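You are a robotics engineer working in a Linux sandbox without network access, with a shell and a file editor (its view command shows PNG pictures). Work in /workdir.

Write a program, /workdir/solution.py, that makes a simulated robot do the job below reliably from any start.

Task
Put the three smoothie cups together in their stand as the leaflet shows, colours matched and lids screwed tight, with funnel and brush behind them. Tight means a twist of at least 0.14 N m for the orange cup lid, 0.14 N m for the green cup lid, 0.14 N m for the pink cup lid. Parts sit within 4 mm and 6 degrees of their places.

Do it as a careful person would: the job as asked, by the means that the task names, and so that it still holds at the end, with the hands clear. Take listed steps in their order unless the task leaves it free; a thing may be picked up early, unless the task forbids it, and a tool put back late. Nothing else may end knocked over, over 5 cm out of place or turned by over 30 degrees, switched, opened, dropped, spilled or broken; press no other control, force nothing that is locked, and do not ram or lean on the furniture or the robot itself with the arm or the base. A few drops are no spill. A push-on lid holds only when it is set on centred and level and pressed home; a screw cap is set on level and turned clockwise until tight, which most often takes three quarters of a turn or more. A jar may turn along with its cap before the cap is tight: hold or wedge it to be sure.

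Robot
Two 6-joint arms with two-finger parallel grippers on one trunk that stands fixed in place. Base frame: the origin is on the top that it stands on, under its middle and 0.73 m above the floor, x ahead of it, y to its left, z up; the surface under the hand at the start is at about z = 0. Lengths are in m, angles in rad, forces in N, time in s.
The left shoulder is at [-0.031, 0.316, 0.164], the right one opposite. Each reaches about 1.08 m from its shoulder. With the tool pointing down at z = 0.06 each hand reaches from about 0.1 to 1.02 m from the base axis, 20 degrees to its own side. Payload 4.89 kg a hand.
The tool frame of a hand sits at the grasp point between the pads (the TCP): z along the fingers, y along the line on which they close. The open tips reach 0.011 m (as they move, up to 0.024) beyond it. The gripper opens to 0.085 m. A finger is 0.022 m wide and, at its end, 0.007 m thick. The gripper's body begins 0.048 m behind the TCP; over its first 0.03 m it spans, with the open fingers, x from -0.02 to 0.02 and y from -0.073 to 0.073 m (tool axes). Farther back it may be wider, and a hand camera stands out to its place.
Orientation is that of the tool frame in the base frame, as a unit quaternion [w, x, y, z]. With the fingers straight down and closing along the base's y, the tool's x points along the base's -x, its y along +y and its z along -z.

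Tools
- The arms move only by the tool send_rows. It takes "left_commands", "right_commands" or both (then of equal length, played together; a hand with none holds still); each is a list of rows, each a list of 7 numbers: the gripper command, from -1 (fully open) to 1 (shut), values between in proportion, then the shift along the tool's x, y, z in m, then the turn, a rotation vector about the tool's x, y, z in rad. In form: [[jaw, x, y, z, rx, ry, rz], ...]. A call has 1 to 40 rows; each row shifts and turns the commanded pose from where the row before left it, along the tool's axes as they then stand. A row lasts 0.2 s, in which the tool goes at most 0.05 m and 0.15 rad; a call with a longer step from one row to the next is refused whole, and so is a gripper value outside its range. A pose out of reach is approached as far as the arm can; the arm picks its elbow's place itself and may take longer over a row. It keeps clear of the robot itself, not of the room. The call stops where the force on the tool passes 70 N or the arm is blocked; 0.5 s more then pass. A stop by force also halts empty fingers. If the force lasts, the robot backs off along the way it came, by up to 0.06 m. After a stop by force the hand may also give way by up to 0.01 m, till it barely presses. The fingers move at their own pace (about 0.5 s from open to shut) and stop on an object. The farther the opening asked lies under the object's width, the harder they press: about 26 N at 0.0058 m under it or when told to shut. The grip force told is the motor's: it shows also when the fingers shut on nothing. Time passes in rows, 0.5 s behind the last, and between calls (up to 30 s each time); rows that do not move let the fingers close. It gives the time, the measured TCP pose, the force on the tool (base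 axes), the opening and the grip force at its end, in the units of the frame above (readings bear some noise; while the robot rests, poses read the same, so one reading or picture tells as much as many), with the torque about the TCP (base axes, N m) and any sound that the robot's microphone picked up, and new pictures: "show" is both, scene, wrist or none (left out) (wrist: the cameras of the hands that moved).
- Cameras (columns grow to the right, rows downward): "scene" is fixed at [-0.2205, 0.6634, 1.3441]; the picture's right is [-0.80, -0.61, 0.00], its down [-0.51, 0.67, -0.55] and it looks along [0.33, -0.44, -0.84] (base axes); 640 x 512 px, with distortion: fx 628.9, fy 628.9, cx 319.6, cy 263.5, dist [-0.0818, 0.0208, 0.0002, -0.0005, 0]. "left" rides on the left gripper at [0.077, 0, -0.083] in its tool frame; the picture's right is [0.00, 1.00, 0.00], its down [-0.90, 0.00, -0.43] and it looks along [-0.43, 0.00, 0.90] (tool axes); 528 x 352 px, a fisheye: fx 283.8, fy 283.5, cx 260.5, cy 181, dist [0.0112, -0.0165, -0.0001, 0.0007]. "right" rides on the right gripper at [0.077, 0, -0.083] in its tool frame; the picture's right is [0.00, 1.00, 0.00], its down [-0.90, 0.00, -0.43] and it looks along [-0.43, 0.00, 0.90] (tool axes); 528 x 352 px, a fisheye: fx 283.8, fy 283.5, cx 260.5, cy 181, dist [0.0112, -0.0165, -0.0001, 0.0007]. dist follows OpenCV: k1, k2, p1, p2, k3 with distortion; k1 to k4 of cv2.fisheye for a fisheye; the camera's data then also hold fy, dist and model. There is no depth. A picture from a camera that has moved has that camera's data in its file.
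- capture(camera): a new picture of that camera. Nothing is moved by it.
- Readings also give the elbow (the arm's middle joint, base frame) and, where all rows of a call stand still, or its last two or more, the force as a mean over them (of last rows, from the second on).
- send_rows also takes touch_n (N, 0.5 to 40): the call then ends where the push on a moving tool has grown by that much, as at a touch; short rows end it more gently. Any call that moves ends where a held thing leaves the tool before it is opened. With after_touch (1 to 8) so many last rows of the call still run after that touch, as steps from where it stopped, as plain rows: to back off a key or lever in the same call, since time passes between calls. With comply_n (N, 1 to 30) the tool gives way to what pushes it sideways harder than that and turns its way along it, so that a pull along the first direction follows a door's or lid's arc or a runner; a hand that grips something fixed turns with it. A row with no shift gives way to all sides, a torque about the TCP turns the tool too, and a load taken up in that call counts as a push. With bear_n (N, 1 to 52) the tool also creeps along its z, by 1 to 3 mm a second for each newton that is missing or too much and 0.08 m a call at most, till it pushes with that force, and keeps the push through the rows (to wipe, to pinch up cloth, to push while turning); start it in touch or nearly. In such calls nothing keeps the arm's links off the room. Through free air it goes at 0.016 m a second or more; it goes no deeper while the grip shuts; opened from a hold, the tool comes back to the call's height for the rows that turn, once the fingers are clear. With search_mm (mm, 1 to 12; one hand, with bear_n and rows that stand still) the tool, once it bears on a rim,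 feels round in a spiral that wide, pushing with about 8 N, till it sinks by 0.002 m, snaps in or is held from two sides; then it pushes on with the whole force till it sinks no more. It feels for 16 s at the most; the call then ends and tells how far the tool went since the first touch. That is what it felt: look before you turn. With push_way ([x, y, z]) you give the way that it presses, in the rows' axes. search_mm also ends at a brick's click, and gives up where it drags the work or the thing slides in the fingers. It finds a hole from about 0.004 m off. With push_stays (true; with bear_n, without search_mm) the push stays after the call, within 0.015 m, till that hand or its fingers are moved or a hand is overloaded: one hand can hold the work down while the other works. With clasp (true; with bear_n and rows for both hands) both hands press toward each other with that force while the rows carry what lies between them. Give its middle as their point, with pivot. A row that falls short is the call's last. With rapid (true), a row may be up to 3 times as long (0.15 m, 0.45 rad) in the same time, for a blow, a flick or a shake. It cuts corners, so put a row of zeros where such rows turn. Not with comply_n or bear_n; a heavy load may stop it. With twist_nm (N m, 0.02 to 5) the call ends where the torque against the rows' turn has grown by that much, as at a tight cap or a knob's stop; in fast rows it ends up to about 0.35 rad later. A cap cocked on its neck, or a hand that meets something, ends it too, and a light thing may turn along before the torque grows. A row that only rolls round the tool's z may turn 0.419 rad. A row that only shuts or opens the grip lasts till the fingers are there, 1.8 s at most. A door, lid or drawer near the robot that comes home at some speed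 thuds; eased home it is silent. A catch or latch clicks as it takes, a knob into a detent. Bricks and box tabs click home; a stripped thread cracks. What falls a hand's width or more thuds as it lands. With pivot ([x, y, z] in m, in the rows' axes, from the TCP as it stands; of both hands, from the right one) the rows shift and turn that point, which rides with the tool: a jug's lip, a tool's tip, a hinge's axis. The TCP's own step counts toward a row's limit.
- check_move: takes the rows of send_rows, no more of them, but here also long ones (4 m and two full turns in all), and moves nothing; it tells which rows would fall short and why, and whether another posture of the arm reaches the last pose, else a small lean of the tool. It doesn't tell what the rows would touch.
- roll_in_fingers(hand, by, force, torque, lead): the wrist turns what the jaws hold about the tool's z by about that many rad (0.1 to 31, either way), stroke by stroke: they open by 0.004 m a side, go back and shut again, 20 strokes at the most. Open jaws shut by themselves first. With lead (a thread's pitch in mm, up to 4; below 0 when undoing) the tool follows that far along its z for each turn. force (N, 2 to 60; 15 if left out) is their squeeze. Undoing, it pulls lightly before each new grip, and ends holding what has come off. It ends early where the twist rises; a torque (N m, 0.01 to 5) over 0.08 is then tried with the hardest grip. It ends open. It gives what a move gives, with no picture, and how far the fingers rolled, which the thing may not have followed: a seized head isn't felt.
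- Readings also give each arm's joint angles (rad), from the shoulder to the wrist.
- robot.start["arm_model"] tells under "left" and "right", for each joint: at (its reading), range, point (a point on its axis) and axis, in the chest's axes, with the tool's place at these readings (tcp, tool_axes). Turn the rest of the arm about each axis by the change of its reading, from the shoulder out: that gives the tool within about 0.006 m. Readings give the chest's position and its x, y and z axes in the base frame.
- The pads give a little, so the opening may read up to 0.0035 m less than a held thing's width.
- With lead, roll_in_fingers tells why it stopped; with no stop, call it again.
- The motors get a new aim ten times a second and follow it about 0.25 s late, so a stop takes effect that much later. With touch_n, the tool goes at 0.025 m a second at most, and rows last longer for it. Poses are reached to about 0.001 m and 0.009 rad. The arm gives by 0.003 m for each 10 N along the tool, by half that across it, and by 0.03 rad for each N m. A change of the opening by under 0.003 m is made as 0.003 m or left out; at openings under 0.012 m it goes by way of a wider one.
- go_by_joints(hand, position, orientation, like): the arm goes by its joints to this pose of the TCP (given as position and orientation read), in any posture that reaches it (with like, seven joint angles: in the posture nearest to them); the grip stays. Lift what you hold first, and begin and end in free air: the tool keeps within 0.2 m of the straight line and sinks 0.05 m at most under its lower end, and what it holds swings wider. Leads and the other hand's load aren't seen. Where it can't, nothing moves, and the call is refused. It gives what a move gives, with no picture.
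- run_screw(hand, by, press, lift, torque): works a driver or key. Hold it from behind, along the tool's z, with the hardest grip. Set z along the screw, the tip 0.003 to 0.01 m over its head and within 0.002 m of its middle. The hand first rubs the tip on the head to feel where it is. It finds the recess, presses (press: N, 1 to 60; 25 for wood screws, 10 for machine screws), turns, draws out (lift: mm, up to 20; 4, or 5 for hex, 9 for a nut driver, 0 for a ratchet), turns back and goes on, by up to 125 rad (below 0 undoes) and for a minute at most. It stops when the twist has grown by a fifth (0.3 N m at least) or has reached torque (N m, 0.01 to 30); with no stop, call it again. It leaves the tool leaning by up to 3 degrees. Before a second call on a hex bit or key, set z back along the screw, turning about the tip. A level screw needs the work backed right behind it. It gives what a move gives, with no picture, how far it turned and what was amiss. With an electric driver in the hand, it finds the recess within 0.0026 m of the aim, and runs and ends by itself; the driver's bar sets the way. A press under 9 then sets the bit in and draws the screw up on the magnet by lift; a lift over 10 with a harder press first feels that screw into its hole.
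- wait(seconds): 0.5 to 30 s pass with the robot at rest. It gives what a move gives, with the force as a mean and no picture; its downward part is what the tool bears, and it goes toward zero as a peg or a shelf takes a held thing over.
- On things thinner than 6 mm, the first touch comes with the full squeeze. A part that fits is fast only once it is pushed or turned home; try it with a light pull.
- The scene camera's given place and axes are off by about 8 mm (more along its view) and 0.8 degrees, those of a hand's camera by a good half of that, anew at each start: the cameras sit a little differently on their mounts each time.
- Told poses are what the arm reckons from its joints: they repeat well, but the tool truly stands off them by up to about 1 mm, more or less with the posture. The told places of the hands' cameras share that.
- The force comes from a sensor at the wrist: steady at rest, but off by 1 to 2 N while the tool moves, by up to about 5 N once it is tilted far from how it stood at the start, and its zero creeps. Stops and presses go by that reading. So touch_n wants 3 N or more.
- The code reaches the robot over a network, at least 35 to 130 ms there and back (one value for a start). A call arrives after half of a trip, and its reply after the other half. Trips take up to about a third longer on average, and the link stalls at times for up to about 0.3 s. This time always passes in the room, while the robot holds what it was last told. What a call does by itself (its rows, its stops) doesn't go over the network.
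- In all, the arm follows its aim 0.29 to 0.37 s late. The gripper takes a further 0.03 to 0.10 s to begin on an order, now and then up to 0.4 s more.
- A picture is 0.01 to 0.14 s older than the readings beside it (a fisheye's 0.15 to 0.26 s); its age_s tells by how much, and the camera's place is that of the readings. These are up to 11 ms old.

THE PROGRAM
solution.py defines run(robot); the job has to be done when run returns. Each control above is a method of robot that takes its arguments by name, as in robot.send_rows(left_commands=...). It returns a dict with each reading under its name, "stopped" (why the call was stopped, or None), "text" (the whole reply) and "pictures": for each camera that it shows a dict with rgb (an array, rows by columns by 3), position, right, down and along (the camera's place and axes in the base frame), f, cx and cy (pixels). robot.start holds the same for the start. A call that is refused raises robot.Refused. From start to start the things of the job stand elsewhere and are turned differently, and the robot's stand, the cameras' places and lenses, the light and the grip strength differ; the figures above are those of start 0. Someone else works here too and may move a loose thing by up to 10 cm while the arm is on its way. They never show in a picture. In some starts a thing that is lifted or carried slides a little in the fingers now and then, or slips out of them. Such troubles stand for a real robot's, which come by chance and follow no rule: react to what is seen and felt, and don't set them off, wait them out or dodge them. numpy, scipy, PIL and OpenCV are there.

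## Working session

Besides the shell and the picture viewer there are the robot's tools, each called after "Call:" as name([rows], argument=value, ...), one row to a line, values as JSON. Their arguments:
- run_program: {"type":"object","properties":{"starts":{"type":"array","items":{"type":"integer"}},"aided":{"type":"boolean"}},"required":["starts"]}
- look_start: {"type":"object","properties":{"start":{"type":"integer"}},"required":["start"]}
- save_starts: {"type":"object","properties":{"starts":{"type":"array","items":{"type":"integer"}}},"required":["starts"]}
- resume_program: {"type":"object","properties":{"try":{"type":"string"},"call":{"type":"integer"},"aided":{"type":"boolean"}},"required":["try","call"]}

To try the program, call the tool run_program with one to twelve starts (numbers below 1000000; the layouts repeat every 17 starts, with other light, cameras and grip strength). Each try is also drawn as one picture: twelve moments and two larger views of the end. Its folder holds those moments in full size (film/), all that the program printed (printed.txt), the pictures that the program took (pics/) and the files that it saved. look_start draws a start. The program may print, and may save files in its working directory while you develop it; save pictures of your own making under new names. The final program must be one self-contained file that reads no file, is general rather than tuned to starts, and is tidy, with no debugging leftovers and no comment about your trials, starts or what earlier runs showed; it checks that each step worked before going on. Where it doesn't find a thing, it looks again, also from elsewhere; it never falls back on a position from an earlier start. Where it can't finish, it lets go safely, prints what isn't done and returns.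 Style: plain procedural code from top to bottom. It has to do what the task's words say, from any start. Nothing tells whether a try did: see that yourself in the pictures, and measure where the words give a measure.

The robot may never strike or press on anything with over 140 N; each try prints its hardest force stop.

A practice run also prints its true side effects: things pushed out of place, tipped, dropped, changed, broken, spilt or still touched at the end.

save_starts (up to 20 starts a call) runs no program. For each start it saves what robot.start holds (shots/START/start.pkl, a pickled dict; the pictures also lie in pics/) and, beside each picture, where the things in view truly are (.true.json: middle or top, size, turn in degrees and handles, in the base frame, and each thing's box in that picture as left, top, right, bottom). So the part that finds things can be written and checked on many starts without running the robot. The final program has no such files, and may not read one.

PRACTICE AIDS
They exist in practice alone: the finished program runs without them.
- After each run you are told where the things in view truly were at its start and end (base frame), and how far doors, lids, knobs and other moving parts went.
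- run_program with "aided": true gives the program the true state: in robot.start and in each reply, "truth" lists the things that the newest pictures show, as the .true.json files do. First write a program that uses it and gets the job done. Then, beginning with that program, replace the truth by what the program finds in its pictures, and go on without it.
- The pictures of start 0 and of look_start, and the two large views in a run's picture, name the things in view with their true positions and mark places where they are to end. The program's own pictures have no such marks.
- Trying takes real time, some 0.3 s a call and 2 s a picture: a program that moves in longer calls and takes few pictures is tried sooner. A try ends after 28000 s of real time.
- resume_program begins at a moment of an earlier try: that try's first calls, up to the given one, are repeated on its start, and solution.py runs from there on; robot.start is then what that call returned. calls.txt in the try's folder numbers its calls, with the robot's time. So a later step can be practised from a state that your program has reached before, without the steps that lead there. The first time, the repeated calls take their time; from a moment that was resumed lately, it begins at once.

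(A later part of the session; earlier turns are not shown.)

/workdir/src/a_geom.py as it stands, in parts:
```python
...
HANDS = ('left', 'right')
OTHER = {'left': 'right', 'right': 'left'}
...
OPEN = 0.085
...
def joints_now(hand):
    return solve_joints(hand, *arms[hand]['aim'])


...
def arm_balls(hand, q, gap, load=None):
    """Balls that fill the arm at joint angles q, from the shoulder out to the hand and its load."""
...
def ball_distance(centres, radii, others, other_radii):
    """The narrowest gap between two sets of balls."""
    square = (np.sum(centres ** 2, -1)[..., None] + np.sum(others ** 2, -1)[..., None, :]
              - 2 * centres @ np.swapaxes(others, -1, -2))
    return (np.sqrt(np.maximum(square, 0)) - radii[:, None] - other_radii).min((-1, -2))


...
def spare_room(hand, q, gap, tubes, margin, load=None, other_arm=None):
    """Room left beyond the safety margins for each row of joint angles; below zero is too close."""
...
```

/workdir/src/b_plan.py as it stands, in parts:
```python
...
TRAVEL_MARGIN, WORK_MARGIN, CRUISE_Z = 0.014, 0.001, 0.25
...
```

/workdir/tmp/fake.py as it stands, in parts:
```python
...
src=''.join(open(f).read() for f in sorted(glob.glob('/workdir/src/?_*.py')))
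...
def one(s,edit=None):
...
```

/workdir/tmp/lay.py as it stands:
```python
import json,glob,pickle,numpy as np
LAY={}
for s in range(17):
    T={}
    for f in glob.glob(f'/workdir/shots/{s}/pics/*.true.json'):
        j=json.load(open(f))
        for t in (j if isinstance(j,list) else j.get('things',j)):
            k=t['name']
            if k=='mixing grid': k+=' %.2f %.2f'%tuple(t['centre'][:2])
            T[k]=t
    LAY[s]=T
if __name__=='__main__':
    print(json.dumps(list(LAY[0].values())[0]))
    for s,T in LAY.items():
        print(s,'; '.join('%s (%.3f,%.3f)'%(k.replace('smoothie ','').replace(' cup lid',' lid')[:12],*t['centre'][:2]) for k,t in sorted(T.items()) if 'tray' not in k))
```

```bash
cd /workdir && cat src/d_see.py src/e_parts.py
```

```text
# ---------------------------------------------------------------- cameras

CAMERA_AT = np.array([0.077, 0, -0.083])
CAMERA_AXES = Rotation.from_euler('zy', [np.pi / 2, -np.arcsin(0.43)]).as_matrix()


def view_from(hand, p, R):
    """The view that a hand's camera has with the tool at this pose, as yet without a picture."""
    other = OTHER[hand]
    balls = (arm_balls(hand, solve_joints(hand, p, R), arms[hand]['opening']),
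             arm_balls(other, solve_joints(other, *arms[other]['pose']), arms[other]['opening']))
    load = []
    if arms[hand]['load']:
        kind, (foot, axis) = arms[hand]['load']
        load = part_tubes(kind, p + R @ foot, R @ axis)
    return dict(hand=hand, p=p, R=R, balls=[np.concatenate(part) for part in zip(*balls)], load=load)


def make_view(hand, picture):
    axes = Rotation.from_matrix(np.column_stack([picture[key] for key in ('right', 'down', 'along')])).as_matrix()
    view = view_from(hand, arms[hand]['pose'][0], axes @ CAMERA_AXES.T)
    view['image'] = cv2.GaussianBlur(picture['rgb'].astype(np.float32), (0, 0), 0.6)
    view['colours'] = colour_shares(view['image'])
    return view


def ramp(x, low, high):
    return np.clip((x - low) / (high - low), 0, 1)


def colour_shares(image):
    """How orange, green, pink and white each pixel is, from 0 to 1."""
    red, blue = (np.log((image[..., i] + 8) / (image[..., 1] + 8)) for i in (0, 2))
    light = image.mean(-1) / np.median(image)
    return np.stack([ramp(red, 0.33, 0.5) * ramp(blue, 0, -0.2), ramp(red, -0.05, -0.25) * ramp(blue, -0.1, -0.3),
                     ramp(red, 0.25, 0.45) * ramp(blue, 0, 0.15),
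                     ramp(np.hypot(red, blue), 0.24, 0.12) * ramp(light, 0.7, 1.1)], -1).astype(np.float32)


def camera_of(view, mount=None):
    """The camera's place and axes; mount is how far it sits off its nominal place on the hand."""
    mount = arms[view['hand']]['mount'] if mount is None else mount
    axes = view['R'] @ CAMERA_AXES
    return view['p'] + view['R'] @ CAMERA_AT + axes @ mount[:3], axes @ Rotation.from_rotvec(mount[3:]).as_matrix()


def project(view, points, mount=None):
    lens = arms[view['hand']]['lens']
    place, axes = camera_of(view, mount)
    ray = (points - place) @ axes
    across = np.hypot(ray[..., 0], ray[..., 1]) + 1e-9
    angle = np.minimum(np.arctan2(across, ray[..., 2]), 1.6)
    bent = angle * np.polyval([*lens['dist'][::-1], 1], angle ** 2)
    return ray[..., :2] * (bent / across)[..., None] * [lens['f'], lens['fy']] + [lens['cx'], lens['cy']]


def sample(image, pixels, how=cv2.INTER_LINEAR):
    return cv2.remap(image, np.array(pixels, np.float32, ndmin=3), None, how).reshape(pixels.shape[:-1] + image.shape[2:])


def arm_depth(view):
    """For each pixel, how far the camera sees before an arm is in the way."""
    place, axes = camera_of(view)
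    lens = arms[view['hand']]['lens']
    depth = np.zeros(lens['rgb'].shape[:2], np.float32)
    cv2.circle(depth, (int(lens['cx']), int(lens['cy'])), int(1.05 * lens['f']), 9.0, -1)
    centres, radii = view['balls']
    distance = np.linalg.norm(centres - place, axis=1)
    for i in np.argsort(-distance):
        if (centres[i] - place) @ axes[:, 2] > 0 and distance[i] > radii[i] + 0.02:
            rim = (radii[i] + 0.002) * heading(np.arange(12) * np.pi / 6) @ upright_frame(unit(centres[i] - place)).T
            cv2.fillConvexPoly(depth, project(view, centres[i] + rim).astype(np.int32), distance[i] - radii[i])
    depth[:4], depth[-4:], depth[:, :4], depth[:, -4:] = 0, 0, 0, 0
    return depth


def in_sight(view, points, pixels):
    """Whether these points are inside the picture and not behind an arm."""
    if 'depth' not in view:
        view['depth'] = arm_depth(view)
    return sample(view['depth'], pixels, cv2.INTER_NEAREST) > np.linalg.norm(points - camera_of(view)[0], axis=-1)


def hidden(eye, points, tubes):
    """Whether the line of sight from the eye to each point runs through one of the tubes."""
    steps = np.minimum(0.002 * np.cumsum(1.12 ** np.arange(22))[:, None], np.linalg.norm(eye - points, axis=1))
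    return (tube_distance(points + steps[..., None] * unit(eye - points), tubes) < -0.0004).any(0)


def visible(view, points, tubes):
    return in_sight(view, points, project(view, points)) & ~hidden(camera_of(view)[0], points, [*tubes, *view['load']])


# ---------------------------------------------------------------- fitting outlines

# Edges: circles (height, radius, shade) and upright walls (from height, to height, radius).
# The shade is 1 where the inside is lighter than the outside, -1 where it is darker, 0 where that depends.
CIRCLES = {'cup': [(0.115, 0.033, 0), (0.115, 0.03, -1), (0.0915, 0.0255, -1), (0.001, 0.029, 0)],
           'grid': [(0.004, 0.0285, 1), (0.004, 0.0234, -1), (0.032, 0.011, 0), (0.0313, 0.0077, -1)],
           'lid': [(0.0383, 0.0216, 0), (0.0362, 0.0061, -1), (0.0162, 0.037, 0), (0.002, 0.037, 0)],
           'funnel': [(0.054, 0.029, 0), (0.054, 0.026, -1)],
           'straw': [(0.172, 0.0055, 0), (0.172, 0.004, -1), (0, 0.0055, 0)],
           'brush': [(0.154, 0.005, 0), (0.1142, 0.005, 1), (0, 0.0058, 0)],
           'holder': [(0.045, 0.011, 1), (0.045, 0.0063, -1), (0.003, 0.016, 1)],
           'ring': [(0.041, 0.038, 1), (0.041, 0.0302, -1)], 'dot': [(0.0154, 0.0072, 0)],
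           'peg': [(0.042, 0.0131, 1)], 'socket': [(0.051, 0.014, 1), (0.051, 0.0064, -1)]}
WALLS = {'cup': [(0.08, 0.112, 0.0325)], 'grid': [(0.008, 0.03, 0.011)],
         'straw': [(0.003, 0.17, 0.0056)], 'brush': [(0.003, 0.085, 0.0059), (0.116, 0.152, 0.005)]}
DOTS = tuple((along, -0.065) for along, _ in RINGS)
ON_STAND = [('ring', at) for at in RINGS] + [('dot', at) for at in DOTS] + [('peg', PEG), ('socket', SOCKET)]


def outline_of(kind, eye):
    """The edges of a part or of the stand that show from this eye, in the thing's own frame.

    Each row holds a point, the edge's direction, the outward direction and the shade.
    """
    rows = []
    for piece, (u, v) in ON_STAND if kind == 'stand' else [(kind, (0, 0))]:
        for z, radius, shade in CIRCLES[piece]:
            out = heading(np.linspace(0, 2 * np.pi, int(26 + 900 * radius), endpoint=False))
            rows.append(np.column_stack([[v, u, z] + radius * out, np.cross(UP, out), out, np.full(len(out), shade)]))
    for low, high, radius in WALLS.get(kind, ()):
        z = np.linspace(low, high, 10)[:, None]
        for side in (-1, 1) if np.hypot(*eye[:2]) > 1.5 * radius else ():
            out = heading(np.arctan2(eye[1], eye[0]) + side * np.arccos(radius / np.hypot(*eye[:2])))
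            rows.append(np.hstack([radius * out + z * UP, np.tile([*UP, *out, 0], (len(z), 1))]))
    rows = np.vstack(rows)
    return rows[~hidden(eye, rows[:, :3], stand_tubes((0, 0, 0)) if kind == 'stand' else part_tubes(kind, 0 * UP))]


def drawn_outline(view, kind, origin, frame, tubes):
    """The visible points of a thing at this pose: in its own frame, in pixels, their outward normals and shades."""
    outline = outline_of(kind, (camera_of(view)[0] - origin) @ frame)
    outline = outline[visible(view, origin + outline[:, :3] @ frame.T, tubes)]
    points, tangents, outward = (outline[:, i:i + 3] @ frame.T for i in (0, 3, 6))
    pixels = project(view, origin + points)
    normals = unit(project(view, origin + points + 1e-4 * tangents) - pixels)[:, ::-1] * [1, -1]
    normals *= np.sign(np.sum(normals * (project(view, origin + points + 1e-4 * outward) - pixels), 1))[:, None]
    return outline[:, :3], pixels, normals, outline[:, 9]


def find_edges(view, kind, origin, frame, span, tubes=()):
    """The outline's points that have an edge within span pixels, those edges' pixels and normals, and the number tried."""
    points, pixels, normals, shades = drawn_outline(view, kind, origin, frame, tubes)
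    if not len(points):
        return points, pixels, normals, 0
    offsets = np.arange(-span - 0.75, span + 0.8, 0.25)
    across = pixels[:, None] + offsets[:, None] * normals[:, None]
    profile = sum(sample(view['image'], across + side * normals[:, None, ::-1] * [1, -1], cv2.INTER_CUBIC)
                  for side in (-1, 0, 1)) / 3
    step, offsets = profile[:, :-4] - profile[:, 4:], offsets[3:-3]
    strength = np.linalg.norm(step, axis=2) * (shades[:, None] * step.sum(2) >= 0)
    before, peak, after = strength[:, :-2], strength[:, 1:-1], strength[:, 2:]
    rating = peak * (peak > before) * (peak >= after) * np.exp(-0.5 * (offsets / span) ** 2)
    best = np.arange(len(points)), rating.argmax(1)
    offset = offsets[best[1]] + 0.125 * (before - after)[best] / np.minimum((before - 2 * peak + after)[best], -1e-6)
    found = rating[best] > 4
    return points[found], (pixels + offset[:, None] * normals)[found], normals[found], len(points)


def misses(view, edges, origin, frame, mount=None):
    """How many pixels each edge lies off the outline at this pose."""
    points, pixels, normals, _ = edges
    return np.sum((project(view, origin + points @ frame.T, mount) - pixels) * normals, 1)


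def robust_fit(errors, start, spread, span):
    """The values near start, within about their spread, that make most of the pixel errors small."""
    free = np.diag(spread)[:, spread > 0]

    def cost(x):
        e = errors(free @ x) / max(0.4, 0.25 * span)
        return np.concatenate([np.sign(e) * np.sqrt(np.log1p(e ** 2)), 2 * x])

    return free @ least_squares(cost, start[spread > 0] / spread[spread > 0], max_nfev=12, xtol=1e-3).x


def edge_support(view, kind, origins, frames, tubes):
    """For each of many poses near the first, the summed clearness of the edges along the outline, and its length."""
    points, _, normals, shades = drawn_outline(view, kind, origins[0], frames[0], tubes)
    if not len(points):
        return np.zeros((2, len(origins)))
    points = origins[:, None] + points @ np.swapaxes(frames, 1, 2)
    pixels = project(view, points)
    step = sample(view['image'], pixels - 1.3 * normals) - sample(view['image'], pixels + 1.3 * normals)
    strength = np.linalg.norm(step, axis=2) * (shades * step.sum(2) >= 0)
    seen = in_sight(view, points, pixels)
    return np.array([np.sum(seen * strength / (strength + 20), 1), seen.sum(1)])


def fit_pose(views, kind, origin, frame, reach, tubes=(), pivot=0.0):
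    """Fits a thing to its edges in the views. Returns its origin, its frame and the share of its outline that was found.

    The reach is how far it may have shifted along its own axes, and turned about them at the height of the pivot.
    """
    reach, pivot = np.array(reach, float), pivot * UP

    def pose(x):
        turned = frame @ Rotation.from_rotvec(x[..., 3:]).as_matrix()
        return origin + x[..., :3] @ frame.T + (frame - turned) @ pivot, turned

    def refine(x):
        def errors(x):
            return np.concatenate([misses(view, e, *pose(x)) for view, e in zip(views, edges)])

        for span in (3, 2, 1.5):
            edges = [find_edges(view, kind, *pose(x), span, tubes) for view in views]
            x = robust_fit(errors, x, reach, span)
        return x, np.sum(np.abs(errors(x)) < 0.9) / max(sum(e[3] for e in edges), 20)

    height, length = (0, 0.13) if kind == 'stand' else (height_of(kind), max(height_of(kind), 0.05))
    step = 0.007 * min(np.linalg.norm(camera_of(view)[0] - origin - 0.7 * height * frame[:, 2]) for view in views)
    counts = (reach * np.repeat([1, length], 3) / step).astype(int)
    while np.prod(2 * counts + 1) > 9000:
        counts[counts.argmax()] -= 1
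    trials = np.stack(np.meshgrid(*[np.arange(-n, n + 1) * r / max(n, 1) for n, r in zip(counts, reach)]), -1).reshape(-1, 6)
    trials = np.vstack([np.zeros(6), trials])
    support, seen = sum(edge_support(view, kind, *pose(trials), tubes) for view in views)
    near, far = refine(trials[0]), refine(trials[np.argmax(support / (seen + 0.2 * seen[0] + 1))])
    x, share = far if far[1] > near[1] + 0.05 else near
    return (*pose(x), share)


# ---------------------------------------------------------------- the stand

CELL = 0.002


def table_cells(x_range, y_range):
    return np.stack(np.meshgrid(np.arange(*x_range, CELL), np.arange(*y_range, CELL), [0.0], indexing='ij'), -1)[:, :, 0]


def stand_pose(stand):
    return np.array([stand[0], stand[1], 0]), Rotation.from_euler('z', stand[2]).as_matrix()


def shifted(layer, shift):
    """The map whose cells hold what the layer has that far (x, y) from them."""
    return cv2.warpAffine(layer, np.array([[1, 0, -shift[1] / CELL], [0, 1, -shift[0] / CELL]]), layer.shape[::-1])


def rim_map(view, cells, piece):
    """For each cell, how clearly the picture shows the rim of a ring or of the socket above it."""
    points = cells + CIRCLES[piece][0][0] * UP
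    pixels = project(view, points)
    light = np.log(sample(view['image'], pixels).sum(-1) + 30)
    slope = np.stack(np.gradient(light), -1) * cv2.erode(in_sight(view, points, pixels).astype(np.uint8), None)[..., None]
    slope /= np.linalg.norm(slope, axis=-1, keepdims=True) + 0.03
    offsets = np.stack(np.mgrid[-22:23, -22:23], -1) * CELL
    distance = np.linalg.norm(offsets, axis=-1) + 1e-9
    score = 0
    for _, radius, shade in CIRCLES[piece]:
        weight = np.exp(-0.5 * ((distance - radius) / 0.0015) ** 2)
        kernel = -shade * offsets * (weight / weight.sum() / distance)[..., None]
        score = score + sum(cv2.filter2D(slope[..., i], -1, kernel[..., i]) for i in range(2)) / 2
    return cv2.dilate(score, None)


def spot_stand(view):
    """How clearly one picture shows the empty stand, and where (x, y, angle)."""
    cells = table_cells((0.05, 0.6), (-0.5, 0.6))
    layers = [rim_map(view, cells, 'ring')] * 3 + [cv2.dilate(rim_map(view, cells, 'socket'), None)]
    best = 0, None
    for angle in np.arange(120) * np.pi / 60:
        score = sum(shifted(layer, on_stand(at, 0, (0, 0, angle))) for layer, at in zip(layers, (*RINGS, SOCKET))) / 4
        score = cv2.GaussianBlur(score, (0, 0), 1)
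        if score.max() > best[0]:
            best = score.max(), np.array([*cells.reshape(-1, 3)[score.argmax(), :2], angle])
    return best


def calibrate(views):
    """Finds the stand and how each camera sits on its hand. Returns the share of the stand's outline that fits."""
    for view in views:
        if 'stand' not in view:
            view['stand'] = spot_stand(view)
    views = sorted((view for view in views if view['stand'][0] > 0.38), key=lambda view: -view['stand'][0])
    if not views:
        return 0
    first = views[0]['stand'][1]
    views = [view for view in views if np.linalg.norm(view['stand'][1][:2] - first[:2]) < 0.05]
    spread = np.array([0.1, 0.1, 0.4] + [0.012, 0.012, 0.012, 0.02, 0.02, 0.02] * 2)

    def errors(x):
        mounts = dict(zip(HANDS, (x[3:9], x[9:])))
        return np.concatenate([misses(view, e, *stand_pose(first + x[:3]), mounts[view['hand']])
                               for view, e in zip(views, edges)])

    edges, x = [], np.zeros(15)
    for view in views:
        points, pixels, normals, _ = drawn_outline(view, 'stand', *stand_pose(view['stand'][1]), ())
        edges.append((points, pixels, normals, len(points)))
    for span in (20, 4, 2.5, 1.5, 1.5):
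        x = robust_fit(errors, x, spread, span)
        arms['left']['mount'], arms['right']['mount'] = x[3:9], x[9:]
        edges = [find_edges(view, 'stand', *stand_pose(first + x[:3]), min(span, 4)) for view in views]
    for view in views:
        del view['depth']
    scene['stand'] = first + x[:3]
    return np.sum(np.abs(errors(x)) < 0.7) / sum(e[3] for e in edges)


# ---------------------------------------------------------------- the parts

TABLE = np.array([[0, 0.58], [-0.7, 0.82]])
TRAY_Z = 0.005
SHADES = COLOURS + ('white',)
# Where a part shows its colour: (height, inner radius, outer radius).
PATCHES = {'cup': [(0.02, 0, 0.028), (0.06, 0, 0.03), (0.11, 0, 0.032)],
           'lid': [(0.01, 0, 0.036), (0.03, 0, 0.036)],
           'straw': [(0.06, 0, 0.005), (0.11, 0, 0.005), (0.16, 0, 0.005)],
           'brush': [(0.12, 0, 0.005), (0.135, 0, 0.005), (0.15, 0, 0.005)],
           'funnel': [(0.054, 0.025, 0.03)], 'grid': [(0.004, 0, 0.029), (0.004, 0.022, 0.029)]}


def colour_map(views, points):
    """The colour shares at these points, weighted toward the views that see them steeply and from near by."""
    total, weights = 0, 1
    for view in views:
        pixels, ray = project(view, points), camera_of(view)[0] - points
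        weight = (in_sight(view, points, pixels) * np.maximum(ray[..., 2], 0) ** 2 / np.sum(ray ** 2, -1) ** 2.5)[..., None]
        total, weights = total + weight * sample(view['colours'], pixels), weights + weight
    return total / weights


def ring_mean(layer, inner, outer):
    distance = np.linalg.norm(np.mgrid[-25:26, -25:26], axis=0) * CELL
    ring = (distance >= inner) & (distance <= outer)
    return cv2.filter2D(layer, -1, ring / ring.sum())


def part_map(views, cells, name):
    """For each cell, how well the colours in the views fit this part standing upright there."""
    scores = []
    for z, inner, outer in PATCHES[things[name]['kind']]:
        layer = colour_map(views, cells + z * UP)[..., SHADES.index(things[name]['colour'])]
        scores.append(ring_mean(layer, inner, outer) - ring_mean(layer, outer + 0.004, outer + 0.012))
    return (np.mean(scores, 0) + np.min(scores, 0)) / 2


def vacant(cells, name):
    """The cells where nothing else is known to stand."""
    free = (leaflet_distance(cells) > 0.01) & (tube_distance(cells, stand_tubes(scene['stand'])) > 0)
    for other, thing in things.items():
        if other != name and thing['foot'] is not None:
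            free &= np.linalg.norm((cells - thing['foot'])[..., :2], axis=-1) > 0.04
    return free


def best_views(views, point, count):
    """The views that show this point from nearest by."""
    views = [view for view in views if visible(view, point[None], ())[0]]
    return sorted(views, key=lambda view: np.linalg.norm(camera_of(view)[0] - point))[:count]


def fit_standing(views, name, foot, reach):
    """Fits a part that stands upright near this foot. Returns the share of its outline that was found, and its foot."""
    foot, _, share = fit_pose(views, things[name]['kind'], foot, np.eye(3), [reach, reach, 0, 0, 0, 0], obstacles([name]))
    return share, foot


def find_part(views, name, centre, radius):
    """How sure the views are of the likeliest place of a loose part within this circle, and its foot there."""
    kind = things[name]['kind']
    cells = table_cells(*np.clip(centre[:2, None] + [-radius - 0.05, radius + 0.05], TABLE[:, :1], TABLE[:, 1:])) + TRAY_Z * UP
    score = part_map(views, cells, name) * vacant(cells, name) * (np.linalg.norm((cells - centre)[..., :2], axis=-1) < radius)
    sure, foot = 0, None
    for _ in range(3):
        place, colour = cells.reshape(-1, 3)[score.argmax()], score.max()
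        near = best_views(views, place + height_of(kind) * UP, 3)
        for level in (place, place - TRAY_Z * UP) if near and colour > sure else ():
            share, fitted = fit_standing(near, name, level, 0.008)
            if colour * share > sure:
                sure, foot = colour * share, fitted
        score[np.linalg.norm(cells - place, axis=-1) < 0.025] = 0
    return sure, foot


def fit_holder(views, name):
    """Where the holder of a straw or of the brush stands."""
    kind, foot = things[name]['kind'], things[name]['foot'] * [1, 1, 0] + TRAY_Z * UP
    fitted, _, share = fit_pose(views, 'holder', foot, np.eye(3), [0.004, 0.004, 0, 0, 0, 0], part_tubes(kind, foot))
    return fitted if share > 0.5 else foot


def fit_held(views, kind, hold, reach, pivot=0.0, tubes=()):
    """Fits a held part near its hold. Returns the share of its outline that was found, and the hold that fits."""
    p, R = views[-1]['p'], views[-1]['R']
    views = [dict(views[-1], image=view['image'], load=[]) for view in views]
    ahead = unit(np.cross([0, 1, 0], hold[1]))
    frame = np.column_stack([ahead, np.cross(hold[1], ahead), hold[1]])
    foot, frame, share = fit_pose(views, kind, p + R @ hold[0], R @ frame, reach, tubes, pivot)
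    return share, (R.T @ (foot - p), R.T @ frame[:, 2])


def gripped_hold(view, name):
    """The hold on a part that has just been gripped where it stands."""
    kind, hold = things[name]['kind'], (view['R'].T @ (things[name]['foot'] - view['p']), view['R'].T @ UP)
    reach = [0, 0, 0, 0.025, 0.025, 0] if kind in THIN else [0.004, 0.004, 0, 0, 0, 0]
    share, fitted = fit_held([view], kind, hold, reach, 0, obstacles([name]))
    return fitted if share > 0.4 else hold


def carried_hold(views, kind, hold):
    """The hold as the views show it: as it was, unless a slide and tilt between the pads fit clearly better."""
    pivot = ((finger_reach(GRIP[kind][0]) - 0.011) * UP - hold[0]) @ hold[1]
    kept = fit_held(views, kind, hold, [0.0005, 0.0005, 0, 0, 0.01, 0], pivot)
    slid = fit_held(views, kind, kept[1], [0 if kind in THIN else 0.003, 0.0003, 0.015, 0, 0.16, 0], pivot)
    return slid[1] if slid[0] > kept[0] + 0.1 else kept[1]


def move_stand(stand):
    """Gives the stand a new pose; what is seated in it goes along."""
    (old_origin, old_frame), (origin, frame) = stand_pose(scene['stand']), stand_pose(stand)
    for thing in things.values():
        if thing['seated']:
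            thing['foot'] = origin + frame @ old_frame.T @ (thing['foot'] - old_origin)
    scene['stand'] = stand


def refit_stand(views):
    """Fits the stand where it was, or else wherever the last view shows it. Returns whether it was found."""
    before = scene['stand']
    for anywhere in (False, True):
        move_stand(spot_stand(views[-1])[1] if anywhere else before)
        reach = [0.012, 0.012, 0, 0, 0, 0.06]
        origin, frame, share = fit_pose(views, 'stand', *stand_pose(scene['stand']), reach, obstacles(['stand']))
        if share > (0.5 if anywhere else 0.38):
            move_stand(np.array([origin[0], origin[1], np.arctan2(frame[1, 0], frame[0, 0])]))
            return True
    move_stand(before)
    return False


def refit_seated(views, name):
    """Fits a part in its seat. Returns whether it is there."""
    share, foot = fit_standing(views, name, things[name]['foot'], 0.004)
    if share > 0.45:
        things[name]['foot'] = foot
    return share > 0.45


def find_leaflet(views):
    """Narrows the room kept free for the leaflet down to where the front edge of its white foot is seen."""
    cells = table_cells((0.3, 0.66), (-0.6, 0.7))
    white = colour_map(views, cells)[..., 3]
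    edge = cv2.blur(shifted(white, (0.02, 0)) - shifted(white, (-0.02, 0)), (int(0.42 / CELL), int(0.04 / CELL)))
    x, y, _ = cells.reshape(-1, 3)[edge.argmax()]
    if edge.max() > 0.5:
        scene['leaflet'] = x - 0.01, y, 0.225


def ring_colours(views):
    """The colour that each ring of the stand is marked with."""
    shares = colour_map(views, np.array([[on_stand(at, 0.015) for at in DOTS]]))[0, :, :3]
    return [COLOURS[i] for i in linear_sum_assignment(-shares)[1]]
```

```bash
cd /workdir && cat tmp/trace.py tmp/fake.py build.sh; ls runs | tail -5; ls tmp
```

```text
# ================= development tracing
import pickle, time, copy, traceback, sys
LOG, LINES, STACK, EVENTS, TRUTH = [], [], [], [], {}
def _f(x):
    if isinstance(x, dict): return 'view%s' % x.get('n', '') if 'balls' in x else 'dict'
    if isinstance(x, (list, tuple)): return '(' + ','.join(_f(i) for i in list(x)[:7]) + ')'
    if isinstance(x, np.ndarray): return '[' + ' '.join('%.4f' % v for v in x) + ']' if x.ndim == 1 and len(x) < 8 else 'M'
    if isinstance(x, (float, np.floating)): return '%.3f' % x
    return str(x) if isinstance(x, (str, int, bool, np.bool_, type(None))) else ''
def _say(text): LINES.append('  ' * len(STACK) + text)
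def _wrap(name, enter=False):
    f = globals()[name]
    def g(*a, **k):
        args = ' '.join(_f(x) for x in a).strip(); t0 = time.process_time()
        if enter: _say('%s %s' % (name, args))
        STACK.append(name + ''.join(' ' + x for x in a if isinstance(x, str) and x not in HANDS))
        try: r = f(*a, **k)
        finally: STACK.pop()
        _say('%s %s -> %s  %.1fs' % (name, '' if enter else args, _f(r), time.process_time() - t0))
        if name == 'find_again' and not any(s.startswith('free_grids') for s in STACK): EVENTS.append('again:%s:%s' % (a[1], r))
        if name == 'free_grids' and time.process_time() - t0 > 8: EVENTS.append('staged?')
        if name in ('take', 'lower', 'put_in_seat', 'move_part', 'screw_lid', 'check_seated', 'refit_stand', 'refit_seated', 'sight_lid', 'view_seat', 'travel') and (r is None or not r):
            EVENTS.append('%s@%s' % (name, STACK[-1] if STACK else ''))
        if name == 'carried_hold' and np.linalg.norm(r[0] - a[2][0]) > 0.002: EVENTS.append('slid:%s:%s' % (a[1], ((r[0] - a[2][0]) * 1000).round().astype(int).tolist()))
        return r
    globals()[name] = g
for _n in ('survey', 'look_for', 'look_at', 'find_again', 'take', 'view_seat', 'lower', 'put_in_seat', 'set_down', 'move_part', 'check_seated', 'free_grids', 'screw_lid', 'travel'): _wrap(_n, True)
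for _n in ('calibrate', 'find_part', 'fit_holder', 'fit_held', 'carried_hold', 'refit_stand', 'refit_seated', 'sight_lid', 'plan_transfer', 'ring_colours', 'twist'): _wrap(_n)
_fit_pose = fit_pose
def fit_pose(views, kind, origin, *a, **k):
    r = _fit_pose(views, kind, origin, *a, **k)
    if STACK and STACK[-1].split()[0] in ('refit_stand', 'refit_seated', 'sight_lid', 'fit_holder'): _say('fit %s share %.2f moved %s' % (kind, r[2], ((r[0] - origin) * 1000).round(1)))
    return r
_make_view = make_view
def make_view(hand, picture):
    v = _make_view(hand, picture); v['n'] = len(LOG)
    d = {k: x for k, x in picture.items() if k != 'rgb'}; d['png'] = cv2.imencode('.png', picture['rgb'])[1]
    LOG.append(dict(hand=hand, tag='/'.join(STACK), pic=d, pose=arms[hand]['pose'], aim=arms[hand]['aim'], opening=arms[hand]['opening'], truth=TRUTH.get('now'),
        other=arms[OTHER[hand]]['pose'], things=copy.deepcopy(things), load=arms[hand]['load'], scene=copy.deepcopy(scene), mounts=[arms[h]['mount'] for h in HANDS]))
    _say('VIEW %d' % v['n']); return v
class _Robot:
    def __init__(S, r): S.r, S.start, S.n, S.clock = r, r.start, 0, 0
    def capture(S, **k):
        S.n += 1; r = S.r.capture(**k); TRUTH['now'] = r.get('truth'); return r
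    def send_rows(S, **k):
        S.n += 1; r = S.r.send_rows(**k); h = 'left' if 'left_commands' in k else 'right'; S.clock = r['clock']
        p, R = arms[h]['aim']
        for row in k[h + '_commands']: p, R = p + R @ row[1:4], R @ Rotation.from_rotvec(row[4:]).as_matrix()
        e = (np.array(r[h + '_position']) - p) * 1000; o = [x for x in k if 'commands' not in x]
        extra = [l for l in r['text'].split('\n') if 'sound' in l or 'heard' in l or 'search' in l]
        _say('#%d t%.0f %s x%d %s at %s err %s F %s gap %.4f %s %s' % (S.n, r['clock'], h[0], len(k[h + '_commands']), ','.join(o), r[h + '_position'], e.round(1).tolist(), r[h + '_force'], r[h + '_finger_gap'], (r['stopped'] or '')[:90], ' '.join(extra)[:260]))
        top = STACK[-1].split()[0] if STACK else ''
        if 'search_mm' in k: EVENTS.append('rim:' + [s for s in STACK if s.startswith('move_part')][-1][10:])
        elif r['stopped'] and not o: EVENTS.append('STOP#%d:%s' % (S.n, r['stopped'][:30]))
        elif not o and np.linalg.norm(e) > 4 and top != 'screw_lid': EVENTS.append('miss#%d:%.0f' % (S.n, np.linalg.norm(e)))
        return r
_run = run
def run(robot):
    R = _Robot(robot)
    try: _run(R)
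    except Exception: _say(traceback.format_exc()); EVENTS.append('CRASH ' + traceback.format_exc()[-400:])
    print('t %.0f calls %d views %d' % (R.clock, R.n, len(LOG)), ' | '.join(EVENTS)[:900])
    if not globals().get('FAKE'):
        pickle.dump(LOG, open('log.pkl', 'wb')); open('trace.txt', 'w').write('\n'.join(LINES))
import sys,time,pickle,io,contextlib; sys.path.insert(0,'/workdir/tmp')
import glob
src=''.join(open(f).read() for f in sorted(glob.glob('/workdir/src/?_*.py')))
from lay import LAY
import copy
STUB='''
FAKE=True
def foot_of(t): return np.array([*t['centre'][:2],t['foot_top_z'][0]])
def kind_of(t): return ([c for c in ('tray','stand','leaflet','hopper','grid','lid','funnel','brush','straw','cup') if c in t['name']])[0]
def make_view(hand,picture): return view_from(hand,*arms[hand]['pose'])
def calibrate(views):
    t=[t for t in WORLD if kind_of(t)=='stand'][0]; scene['stand']=np.array([*t['centre'][:2],np.radians(t['yaw']+90)]); return 0.8
def find_leaflet(views):
    t=[t for t in WORLD if kind_of(t)=='leaflet']
    scene['leaflet']=(t[0]['centre'][0]-0.105,t[0]['centre'][1],0.225) if t else (scene['stand'][0]+0.19,scene['stand'][1]-0.02,0.225)
def find_part(views,name,centre,radius):
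    th=things[name]
    for t in WORLD:
        f=foot_of(t)
        if kind_of(t)==th['kind'] and (th['colour']=='white' or th['colour'] in t['name']) and np.linalg.norm((f-centre)[:2] if len(centre)>2 else f[:2]-centre)<radius and vacant(f[None],name)[0]:
            top=f+height_of(th['kind'])*UP
            if any(unit(camera_of(v)[0]-f)[2]>0.8 for v in best_views(views,top,20)): return 0.5,f
            if radius<0.02 and best_views(views,top,20): return 0.5,f
    return 0,None
def fit_holder(views,name): return things[name]['foot']
def gripped_hold(view,name): return view['R'].T@(things[name]['foot']-view['p']),view['R'].T@UP
def carried_hold(views,kind,hold): return hold
def refit_stand(views): return True
def refit_seated(views,name): return True
def ring_colours(views): return list(COLOURS)
'''
def one(s,edit=None):
    G={}; exec(src,G); exec(STUB,G); np=G['np']; Rotation=G['Rotation']
    exec("def sight_lid(view,name):\n    things[name]['foot']=things[name]['foot']*[1,1,0]+[0,0,0.118]; return True",G)
    exec(open('/workdir/tmp/trace.py').read(),G)
    class Robot:
        def __init__(S):
            S.start=pickle.load(open(f'/workdir/shots/{s}/start.pkl','rb')); S.T=G['WORLD']=copy.deepcopy(list(LAY[s].values())); S.P={}; S.gap={}; S.held={}; S.rows=0; S.calls=0
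            if edit: edit(S.T)
            for h in ('left','right'):
                w,x,y,z=S.start[h+'_orientation']; S.P[h]=(np.array(S.start[h+'_position']),Rotation.from_quat([x,y,z,w]).as_matrix()); S.gap[h]=0.085; S.held[h]=None
        def reply(S,stop=None,pic=None):
            r={'stopped':stop,'text':'','clock':S.rows*0.2+S.calls*0.6,'pictures':{}}; S.calls+=1
            if pic: r['pictures'][pic]={'rgb':np.zeros((2,2,3),np.uint8)}
            for h in S.P:
                x,y,z,w=Rotation.from_matrix(S.P[h][1]).as_quat(); r.update({h+'_position':S.P[h][0].round(4).tolist(),h+'_orientation':[w,x,y,z],h+'_finger_gap':S.gap[h],h+'_force':[0,0,max(0,(S.held[h][3]-S.P[h][0][2])/0.0003) if S.held[h] and S.held[h][2] else 0]})
            return r
        def capture(S,camera): return S.reply(pic=camera)
        def send_rows(S,show=None,touch_n=None,twist_nm=None,**k):
            h='left' if 'left_commands' in k else 'right'; rows=k[h+'_commands']; assert 0<len(rows)<=40
            for r in rows[:1 if twist_nm else 40]:
                assert np.linalg.norm(r[1:4])<=0.05 and np.linalg.norm(r[4:])<=0.15,r
                p,R=S.P[h]; S.P[h]=(p+R@r[1:4],R@Rotation.from_rotvec(r[4:]).as_matrix()); S.rows+=1
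            if touch_n: S.P[h]=(S.P[h][0]+[0,0,0.006],S.P[h][1])
            p,R=S.P[h]; g=0.085*(1-rows[-1][0])/2
            if g==0 and S.held[h] is None:
                t=min([t for t in S.T if G['kind_of'](t) in G['GRIP']],key=lambda t:np.linalg.norm(np.array([*t['centre'][:2],t['foot_top_z'][1]-(0.07 if 'brush' in t['name'] else 0)])-p))
                kind=G['kind_of'](t)
                S.held[h]=(t,R.T@(np.array(t['centre'])-p),t['foot_top_z'][0]>0.1 and kind=='lid',p[2]); S.gap[h]=G['GRIP'][kind][0]
            if S.held[h] and not S.held[h][2]:
                t,c,_,_=S.held[h]; c=p+R@c; dz=c[2]-t['centre'][2]; t['centre']=list(c); t['foot_top_z']=[z+dz for z in t['foot_top_z']]
            if g>0: S.held[h]=None; S.gap[h]=g
            return S.reply('touch' if touch_n or twist_nm else None)
    robot=Robot(); out=io.StringIO(); t0=time.time()
    with contextlib.redirect_stdout(out): G['run'](robot)
    print(s,'%.0fs'%(time.time()-t0),'survey views',sum(l['tag'].startswith('survey') for l in G['LOG']),out.getvalue().replace('\n',' ').replace('All parts are in place and the lids are tight.','OK'),flush=True)
    return G['LINES']
if __name__=='__main__':
    for s in map(int,sys.argv[1:]):
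        open(f'/workdir/tmp/fake{s}.txt','w').write('\n'.join(one(s)))
#!/bin/sh
cd /workdir
cat src/a_geom.py src/b_plan.py src/d_see.py src/e_parts.py src/f_move.py src/g_task.py > solution.py
[ "$1" = dev ] && cat tmp/trace.py >> solution.py
wc -l solution.py
012_start9
013_start10
014_start10
015_start10
016_start10
a.png
b.png
cal.pkl
chk.py
data.py
dbg.py
det0.pkl
det1.pkl
f1.txt
f2.txt
fake.py
fake0.txt
fake1.txt
fake10.txt
fake11.txt
fake12.txt
fake13.txt
fake14.txt
fake15.txt
fake16.txt
fake2.txt
fake3.txt
fake4.txt
fake5.txt
fake6.txt
fake7.txt
fake8.txt
fake9.txt
g1.py
g2.py
g3.py
g4.py
geo1.pkl
geo1.py
geo2.py
geo3.py
hand0.pkl
hand1.pkl
lay.py
lev0.pkl
lev1.pkl
mont.py
moves.py
o1.txt
o2.txt
seat0.pkl
seat1.pkl
side.py
sol_aided012.py
spot.pkl
t_cal.py
t_cal2.py
t_col.py
t_det.py
t_det2.py
t_dim.py
t_hand.py
t_hand2.py
t_hold.py
t_lev.py
t_plan.py
t_rad.py
t_seat.py
t_seat2.py
t_z.py
t_zoom.py
trace.py
v1.py
v2.py
v3.py
vx.py
```

```bash
cd /workdir && export OMP_NUM_THREADS=1 && (python tmp/fake.py 16 11 & python tmp/fake.py 7 12; wait); grep -n -B14 -A3 "travel .*-> False\|travel  -> False" tmp/fake16.txt | cut -c1-200 | head -60; cat tmp/dbg.py | head -40
```

```text
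16 19s survey views 12 OK t 568 calls 389 views 96 view_seat@put_in_seat brush | view_seat@put_in_seat first grid | view_seat@put_in_seat third grid | travel@put_in_seat orange straw | travel@put_in_seat orange straw | travel@put_in_seat orange straw | put_in_seat@move_part orange straw | again:orange straw:True 
7 22s survey views 15 OK t 655 calls 469 views 119 view_seat@put_in_seat brush | view_seat@put_in_seat first grid | view_seat@put_in_seat second grid | travel@put_in_seat orange straw | travel@put_in_seat orange straw | travel@put_in_seat orange straw | put_in_seat@move_part orange straw | again:orange straw:True | travel@put_in_seat orange straw | travel@put_in_seat orange straw | travel@put_in_seat orange straw | put_in_seat@move_part orange straw | again:orange straw:True | travel@put_in_seat orange straw | travel@put_in_seat orange straw | travel@put_in_seat orange straw | put_in_seat@move_part orange straw | again:orange straw:True 
11 32s survey views 15 OK t 621 calls 432 views 108 view_seat@put_in_seat brush | view_seat@put_in_seat first grid | view_seat@put_in_seat second grid | view_seat@put_in_seat third grid | travel@put_in_seat orange lid | travel@put_in_seat orange lid | travel@put_in_seat orange lid | put_in_seat@move_part orange lid | again:orange lid:True | travel@put_in_seat orange lid | travel@put_in_seat orange lid | travel@put_in_seat orange lid | put_in_seat@move_part orange lid | again:orange lid:True 
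12 34s survey views 19 OK t 635 calls 444 views 113 view_seat@put_in_seat brush | view_seat@put_in_seat first grid | view_seat@put_in_seat second grid | travel@put_in_seat orange lid | travel@put_in_seat orange lid | travel@put_in_seat orange lid | put_in_seat@move_part orange lid | again:orange lid:True | travel@put_in_seat orange lid | travel@put_in_seat orange lid | travel@put_in_seat orange lid | put_in_seat@move_part orange lid | again:orange lid:True | travel@view_seat orange straw 
702-  take  -> True  0.0s
703-  put_in_seat orange straw right 1.047
704-    view_seat orange straw right 1.047
705-      travel right [1.2117 0.2442 1.2021 1.4462 1.5708 0.1645]
706-        #300 t447 l x11  at [0.3661, 0.2861, 0.3323] err [0.0, -0.0, -0.0] F [0, 0, 0] gap 0.0300  
707-        #301 t450 r x12  at [0.1423, 0.1812, 0.383] err [-0.1, 0.0, 0.0] F [0, 0, 0] gap 0.0110  
708-      travel  -> True  0.6s
709-      #302 t451 r x2  at [0.1423, 0.1812, 0.383] err [-0.1, 0.0, 0.0] F [0, 0, 0] gap 0.0110  
710-      VIEW 72
711-      refit_stand (view72) -> True  0.0s
712-      refit_seated (view72) orange lid -> True  0.0s
713-    view_seat  -> view72  0.6s
714-    carried_hold (view72) straw ([0.0000 0.0000 0.1680],[-0.0000 -0.0000 -1.0000]) -> ([0.0000 0.0000 0.1680],[-0.0000 -0.0000 -1.0000])  0.0s
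715-    travel right [1.1117 0.3237 1.1982 1.5219 1.5708 0.0645]
716:    travel  -> False  2.9s
717-    #304 t453 r x2  at [0.1423, 0.1812, 0.383] err [0.0, 0.0, 0.0] F [0, 0, 0] gap 0.0110  
718-    VIEW 73
719-    view_seat orange straw right 1.047
720-      travel right [1.2117 0.2442 1.2021 1.4462 1.5708 0.1645]
721-        #306 t454 r x1  at [0.1424, 0.1812, 0.383] err [0.0, 0.0, 0.0] F [0, 0, 0] gap 0.0110  
722-      travel  -> True  0.0s
723-      #307 t455 r x2  at [0.1424, 0.1812, 0.383] err [0.0, 0.0, 0.0] F [0, 0, 0] gap 0.0110  
724-      VIEW 74
725-      refit_stand (view74) -> True  0.0s
726-      refit_seated (view74) orange lid -> True  0.0s
727-    view_seat  -> view74  0.0s
728-    carried_hold (view74) straw ([0.0000 0.0000 0.1680],[-0.0000 -0.0000 -1.0000]) -> ([0.0000 0.0000 0.1680],[-0.0000 -0.0000 -1.0000])  0.0s
729-    travel right [1.1117 0.3237 1.1982 1.5219 1.5708 0.0645]
730:    travel  -> False  2.8s
731-    #309 t457 r x2  at [0.1424, 0.1812, 0.383] err [0.0, 0.0, 0.0] F [0, 0, 0] gap 0.0110  
732-    VIEW 75
733-    view_seat orange straw right 1.047
734-      travel right [1.2117 0.2442 1.2021 1.4462 1.5708 0.1645]
735-        #311 t458 r x1  at [0.1424, 0.1811, 0.383] err [0.0, -0.1, 0.0] F [0, 0, 0] gap 0.0110  
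736-      travel  -> True  0.0s
737-      #312 t459 r x2  at [0.1424, 0.1811, 0.383] err [0.0, -0.1, 0.0] F [0, 0, 0] gap 0.0110  
738-      VIEW 76
739-      refit_stand (view76) -> True  0.0s
740-      refit_seated (view76) orange lid -> True  0.0s
741-    view_seat  -> view76  0.0s
742-    carried_hold (view76) straw ([0.0000 0.0000 0.1680],[-0.0000 -0.0000 -1.0000]) -> ([0.0000 0.0000 0.1680],[-0.0000 -0.0000 -1.0000])  0.0s
743-    travel right [1.1117 0.3237 1.1982 1.5219 1.5708 0.0645]
744:    travel  -> False  2.9s
745-    #314 t461 r x2  at [0.1424, 0.1811, 0.383] err [0.0, 0.0, 0.0] F [0, 0, 0] gap 0.0110  
746-    VIEW 77
747-  put_in_seat  -> False  9.3s
import sys; sys.path.insert(0,'/workdir/tmp')
import fake
fake.src=fake.src.replace("        if plan is None: return None","        if plan is None: raise StopIteration").replace("    for attempt in range(5):\n        t0=time","    if name=='green lid':\n        print('DBG',[(h,joints_now(h).round(2),arms[h]['aim'][0].round(3),spare_room(h,joints_now(h)[None],0.06,obstacles(),0.014)) for h in HANDS],things['orange lid']); raise StopIteration\n    for attempt in range(5):\n        t0=time")
L=fake.one(0); print('\n'.join(L[-25:]))
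```

```bash
cd /workdir && export OMP_NUM_THREADS=1 && cat > tmp/dbg.py <<'E'
import sys; sys.path.insert(0,'/workdir/tmp')
import fake
fake.src=fake.src.replace("    return aside is not None and follow","""    if aside is None:
        print('DBG',hand,path is None,[(h,joints_now(h).round(2)) for h in HANDS],goal.round(2),spare_room(hand,np.array([joints_now(hand),goal]),gap,tubes,TRAVEL_MARGIN,load), ball_distance(*arm_balls(hand,joints_now(hand),OPEN),*arm_balls(OTHER[hand],joints_now(OTHER[hand]),OPEN)), ball_distance(*arm_balls(hand,goal,OPEN),*arm_balls(OTHER[hand],joints_now(OTHER[hand]),OPEN)))
        raise StopIteration
    return aside is not None and follow""")
for s in map(int,sys.argv[1:]): L=fake.one(s)
E
(python tmp/dbg.py 16 11 & python tmp/dbg.py 7 12; wait) | cut -c1-420
```

```text
7 9s survey views 15 DBG right False [('left', array([-0.45, -0.45,  1.95,  1.5 ,  1.57,  0.12])), ('right', array([1.15, 0.49, 0.87, 1.35, 1.57, 0.11]))] [1.07 0.59 0.81 1.4  1.57 0.02] [0.031 0.003] 0.06246622464538569 0.017448341418452584 t 456 calls 314 views 76 view_seat@put_in_seat brush | view_seat@put_in_seat first grid | view_seat@put_in_seat second grid | CRASH Traceback (most recent call last):   File "<st
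16 12s survey views 12 DBG right False [('left', array([-0.  , -0.45,  1.95,  1.5 ,  1.57,  0.1 ])), ('right', array([1.21, 0.24, 1.2 , 1.45, 1.57, 0.16]))] [1.11 0.32 1.2  1.52 1.57 0.06] [0.05432229 0.003     ] 0.0661867932838148 0.0035916981282690524 t 451 calls 303 views 73 view_seat@put_in_seat brush | view_seat@put_in_seat first grid | view_seat@put_in_seat third grid | CRASH Traceback (most recent call last): 
12 9s survey views 19 DBG right False [('left', array([-0.15, -0.1 ,  1.65,  1.55,  1.57, -0.08])), ('right', array([1.11, 0.16, 1.63, 1.79, 1.57, 0.06]))] [1.09 0.56 1.24 1.8  1.57 0.05] [ 0.06433763 -0.00438864] 0.07108906724882558 0.07413742444294558 t 339 calls 224 views 59 view_seat@put_in_seat brush | view_seat@put_in_seat first grid | view_seat@put_in_seat second grid | CRASH Traceback (most recent call last):
11 8s survey views 15 DBG right False [('left', array([-0.15, -0.1 ,  1.65,  1.55,  1.57,  0.04])), ('right', array([1.09, 0.22, 1.55, 1.78, 1.57, 0.05]))] [1.08 0.63 1.12 1.76 1.57 0.04] [ 0.07241787 -0.00438864] 0.06284756270024178 0.09615961129123779 t 320 calls 211 views 54 view_seat@put_in_seat brush | view_seat@put_in_seat first grid | view_seat@put_in_seat second grid | view_seat@put_in_seat third grid | CRASH
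```

```bash
cd /workdir && export OMP_NUM_THREADS=1 && cat > tmp/dbg.py <<'E'
import sys; sys.path.insert(0,'/workdir/tmp')
import fake
fake.src=fake.src.replace("""        if path is not None:
            return path
    return None


def nominal""","""        if path is not None:
            return path
    oa=arm_balls(OTHER[hand], joints_now(OTHER[hand]), OPEN)
    print('DBG',hand,now.round(2),low,high,len(postures),spare_room(hand,now[None],gap,tubes,TRAVEL_MARGIN,None,oa))
    for posture in postures[np.argsort(np.abs(postures - now).sum(1))][:8]: print(posture.round(2),spare_room(hand,np.linspace(now,posture,6),gap,tubes,TRAVEL_MARGIN,None,oa).round(3))
    raise StopIteration
    return None


def nominal""")
for s in map(int,sys.argv[1:]): L=fake.one(s)
E
(python tmp/dbg.py 16 11 & python tmp/dbg.py 7 12; wait) | cut -c1-1420; cat tmp/lay.py | head -30
```

```text
7 9s survey views 15 DBG left [-0.45 -0.45  1.95  1.5   1.57  0.12] -3.141592653589793 3.141592653589793 2 [0.02246622] [ 0.45 -0.5   1.    0.5   1.57  0.12] [ 0.022 -0.033 -0.05  -0.08  -0.067  0.026] [ 0.6  -0.5   1.    0.5   1.57  0.12] [ 0.022 -0.04  -0.063 -0.085 -0.054  0.047] t 456 calls 314 views 76 view_seat@put_in_seat brush | view_seat@put_in_seat first grid | view_seat@put_in_seat second grid | CRASH   File "<string>", line 62, in run   File "<string>", line 1404, in run   File "<string>", line 1396, in assemble   File "<string>", line 19, in g   File "<string>", line 1241, in move_part   File "<string>", line 19, in g   File "<string>", line 1196, in put_in_seat   File "<string>", line 19, in g   File "<string>", line 964, in travel   File "<string>", line 341, in parking_route StopIteration  
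16 11s survey views 12 DBG left [-0.   -0.45  1.95  1.5   1.57  0.1 ] -3.141592653589793 3.141592653589793 3 [0.02618679] [-1.5  -0.1   1.65  1.55  1.57  0.1 ] [ 0.026 -0.009 -0.055 -0.07  -0.022  0.045] [-1.65 -0.1   1.65  1.55  1.57  0.1 ] [ 0.026 -0.013 -0.057 -0.069 -0.005  0.057] [-1.8  -0.1   1.65  1.55  1.57  0.1 ] [ 0.026 -0.017 -0.061 -0.063  0.01   0.064] t 451 calls 303 views 73 view_seat@put_in_seat brush | view_seat@put_in_seat first grid | view_seat@put_in_seat third grid | CRASH   File "<string>", line 62, in run   File "<string>", line 1404, in run   File "<string>", line 1396, in assemble   File "<string>", line 19, in g   File "<string>", line 1241, in move_part   File "<string>", line 19, in g   File "<string>", line 1196, in put_in_seat   File "<string>", line 19, in g   File "<string>", line 964, in travel   File "<string>", line 341, in parking_route StopIteration  
12 9s survey views 19 DBG left [-0.15 -0.1   1.65  1.55  1.57 -0.08] -3.141592653589793 3.141592653589793 8 [0.03108907] [-0.15 -0.5   1.    0.5   1.57 -0.08] [ 0.031 -0.036 -0.106 -0.046  0.023  0.044] [ 0.45 -0.8   1.6   0.8   1.57 -0.08] [ 0.031 -0.007 -0.046 -0.014 -0.018  0.05 ] [ 0.6  -0.8   1.6   0.8   1.57 -0.08] [ 0.031 -0.007 -0.046 -0.04  -0.009  0.062] [-0.   -0.5   1.    0.5   1.57 -0.08] [ 0.031 -0.036 -0.106 -0.037  0.037  0.055] [ 0.15 -0.5   1.    0.5   1.57 -0.08] [ 0.031 -0.036 -0.106 -0.025  0.054  0.071] [ 0.3  -0.5   1.    0.5   1.57 -0.08] [ 0.031 -0.036 -0.1   -0.011  0.035  0.087] [ 0.45 -0.5   1.    0.5   1.57 -0.08] [ 0.031 -0.036 -0.091  0.005  0.019  0.091] [ 0.6  -0.5   1.    0.5   1.57 -0.08] [ 0.031 -0.036 -0.08   0.009  0.011  0.091] t 339 calls 224 views 59 view_seat@put_in_seat brush | view_seat@put_in_seat first grid | view_seat@put_in_seat second grid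 | CRASH   File "<string>", line 62, in run   File "<string>", line 1404, in run   File "<string>", line 1390, in assemble   File "<string>", line 19, in g   File "<string>", line 1241, in move_part   File "<string>", line 19, in g   File "<string>", line 1196, in put_in_seat   File "<string>", line 19, in g   File "<string>", line 964, in travel   File "<string>", line 341, in parking_route StopIteration  
11 8s survey views 15 DBG left [-0.15 -0.1   1.65  1.55  1.57  0.04] -3.141592653589793 3.141592653589793 10 [0.02284756] [ 0.3  -0.8   1.6   0.8   1.57  0.04] [ 0.023 -0.007 -0.046 -0.013 -0.034  0.039] [ 0.45 -0.8   1.6   0.8   1.57  0.04] [ 0.023 -0.007 -0.046 -0.039 -0.029  0.047] [-0.15 -0.5   1.    0.5   1.57  0.04] [ 0.023 -0.036 -0.106 -0.046  0.024  0.039] [-0.3  -0.5   1.    0.5   1.57  0.04] [ 0.023 -0.036 -0.106 -0.053  0.014  0.03 ] [ 0.6  -0.8   1.6   0.8   1.57  0.04] [ 0.023 -0.007 -0.046 -0.064 -0.016  0.062] [-0.   -0.5   1.    0.5   1.57  0.04] [ 0.023 -0.036 -0.106 -0.037  0.037  0.054] [ 0.15 -0.5   1.    0.5   1.57  0.04] [ 0.023 -0.036 -0.106 -0.025  0.031  0.072] [ 0.3  -0.5   1.    0.5   1.57  0.04] [ 0.023 -0.036 -0.1   -0.011  0.014  0.082] t 320 calls 211 views 54 view_seat@put_in_seat brush | view_seat@put_in_seat first grid | view_seat@put_in_seat second grid | view_seat@put_in_seat third grid | CRASH   File "<string>", line 62, in run   File "<string>", line 1404, in run   File "<string>", line 1390, in assemble   File "<string>", line 19, in g   File "<string>", line 1241, in move_part   File "<string>", line 19, in g   File "<string>", line 1196, in put_in_seat   File "<string>", line 19, in g   File "<string>", line 964, in travel   File "<string>", line 341, in parking_route StopIteration  
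import json,glob,pickle,numpy as np
LAY={}
for s in range(17):
    T={}
    for f in glob.glob(f'/workdir/shots/{s}/pics/*.true.json'):
        j=json.load(open(f))
        for t in (j if isinstance(j,list) else j.get('things',j)):
            k=t['name']
            if k=='mixing grid': k+=' %.2f %.2f'%tuple(t['centre'][:2])
            T[k]=t
    LAY[s]=T
if __name__=='__main__':
    print(json.dumps(list(LAY[0].values())[0]))
    for s,T in LAY.items():
        print(s,'; '.join('%s (%.3f,%.3f)'%(k.replace('smoothie ','').replace(' cup lid',' lid')[:12],*t['centre'][:2]) for k,t in sorted(T.items()) if 'tray' not in k))
```

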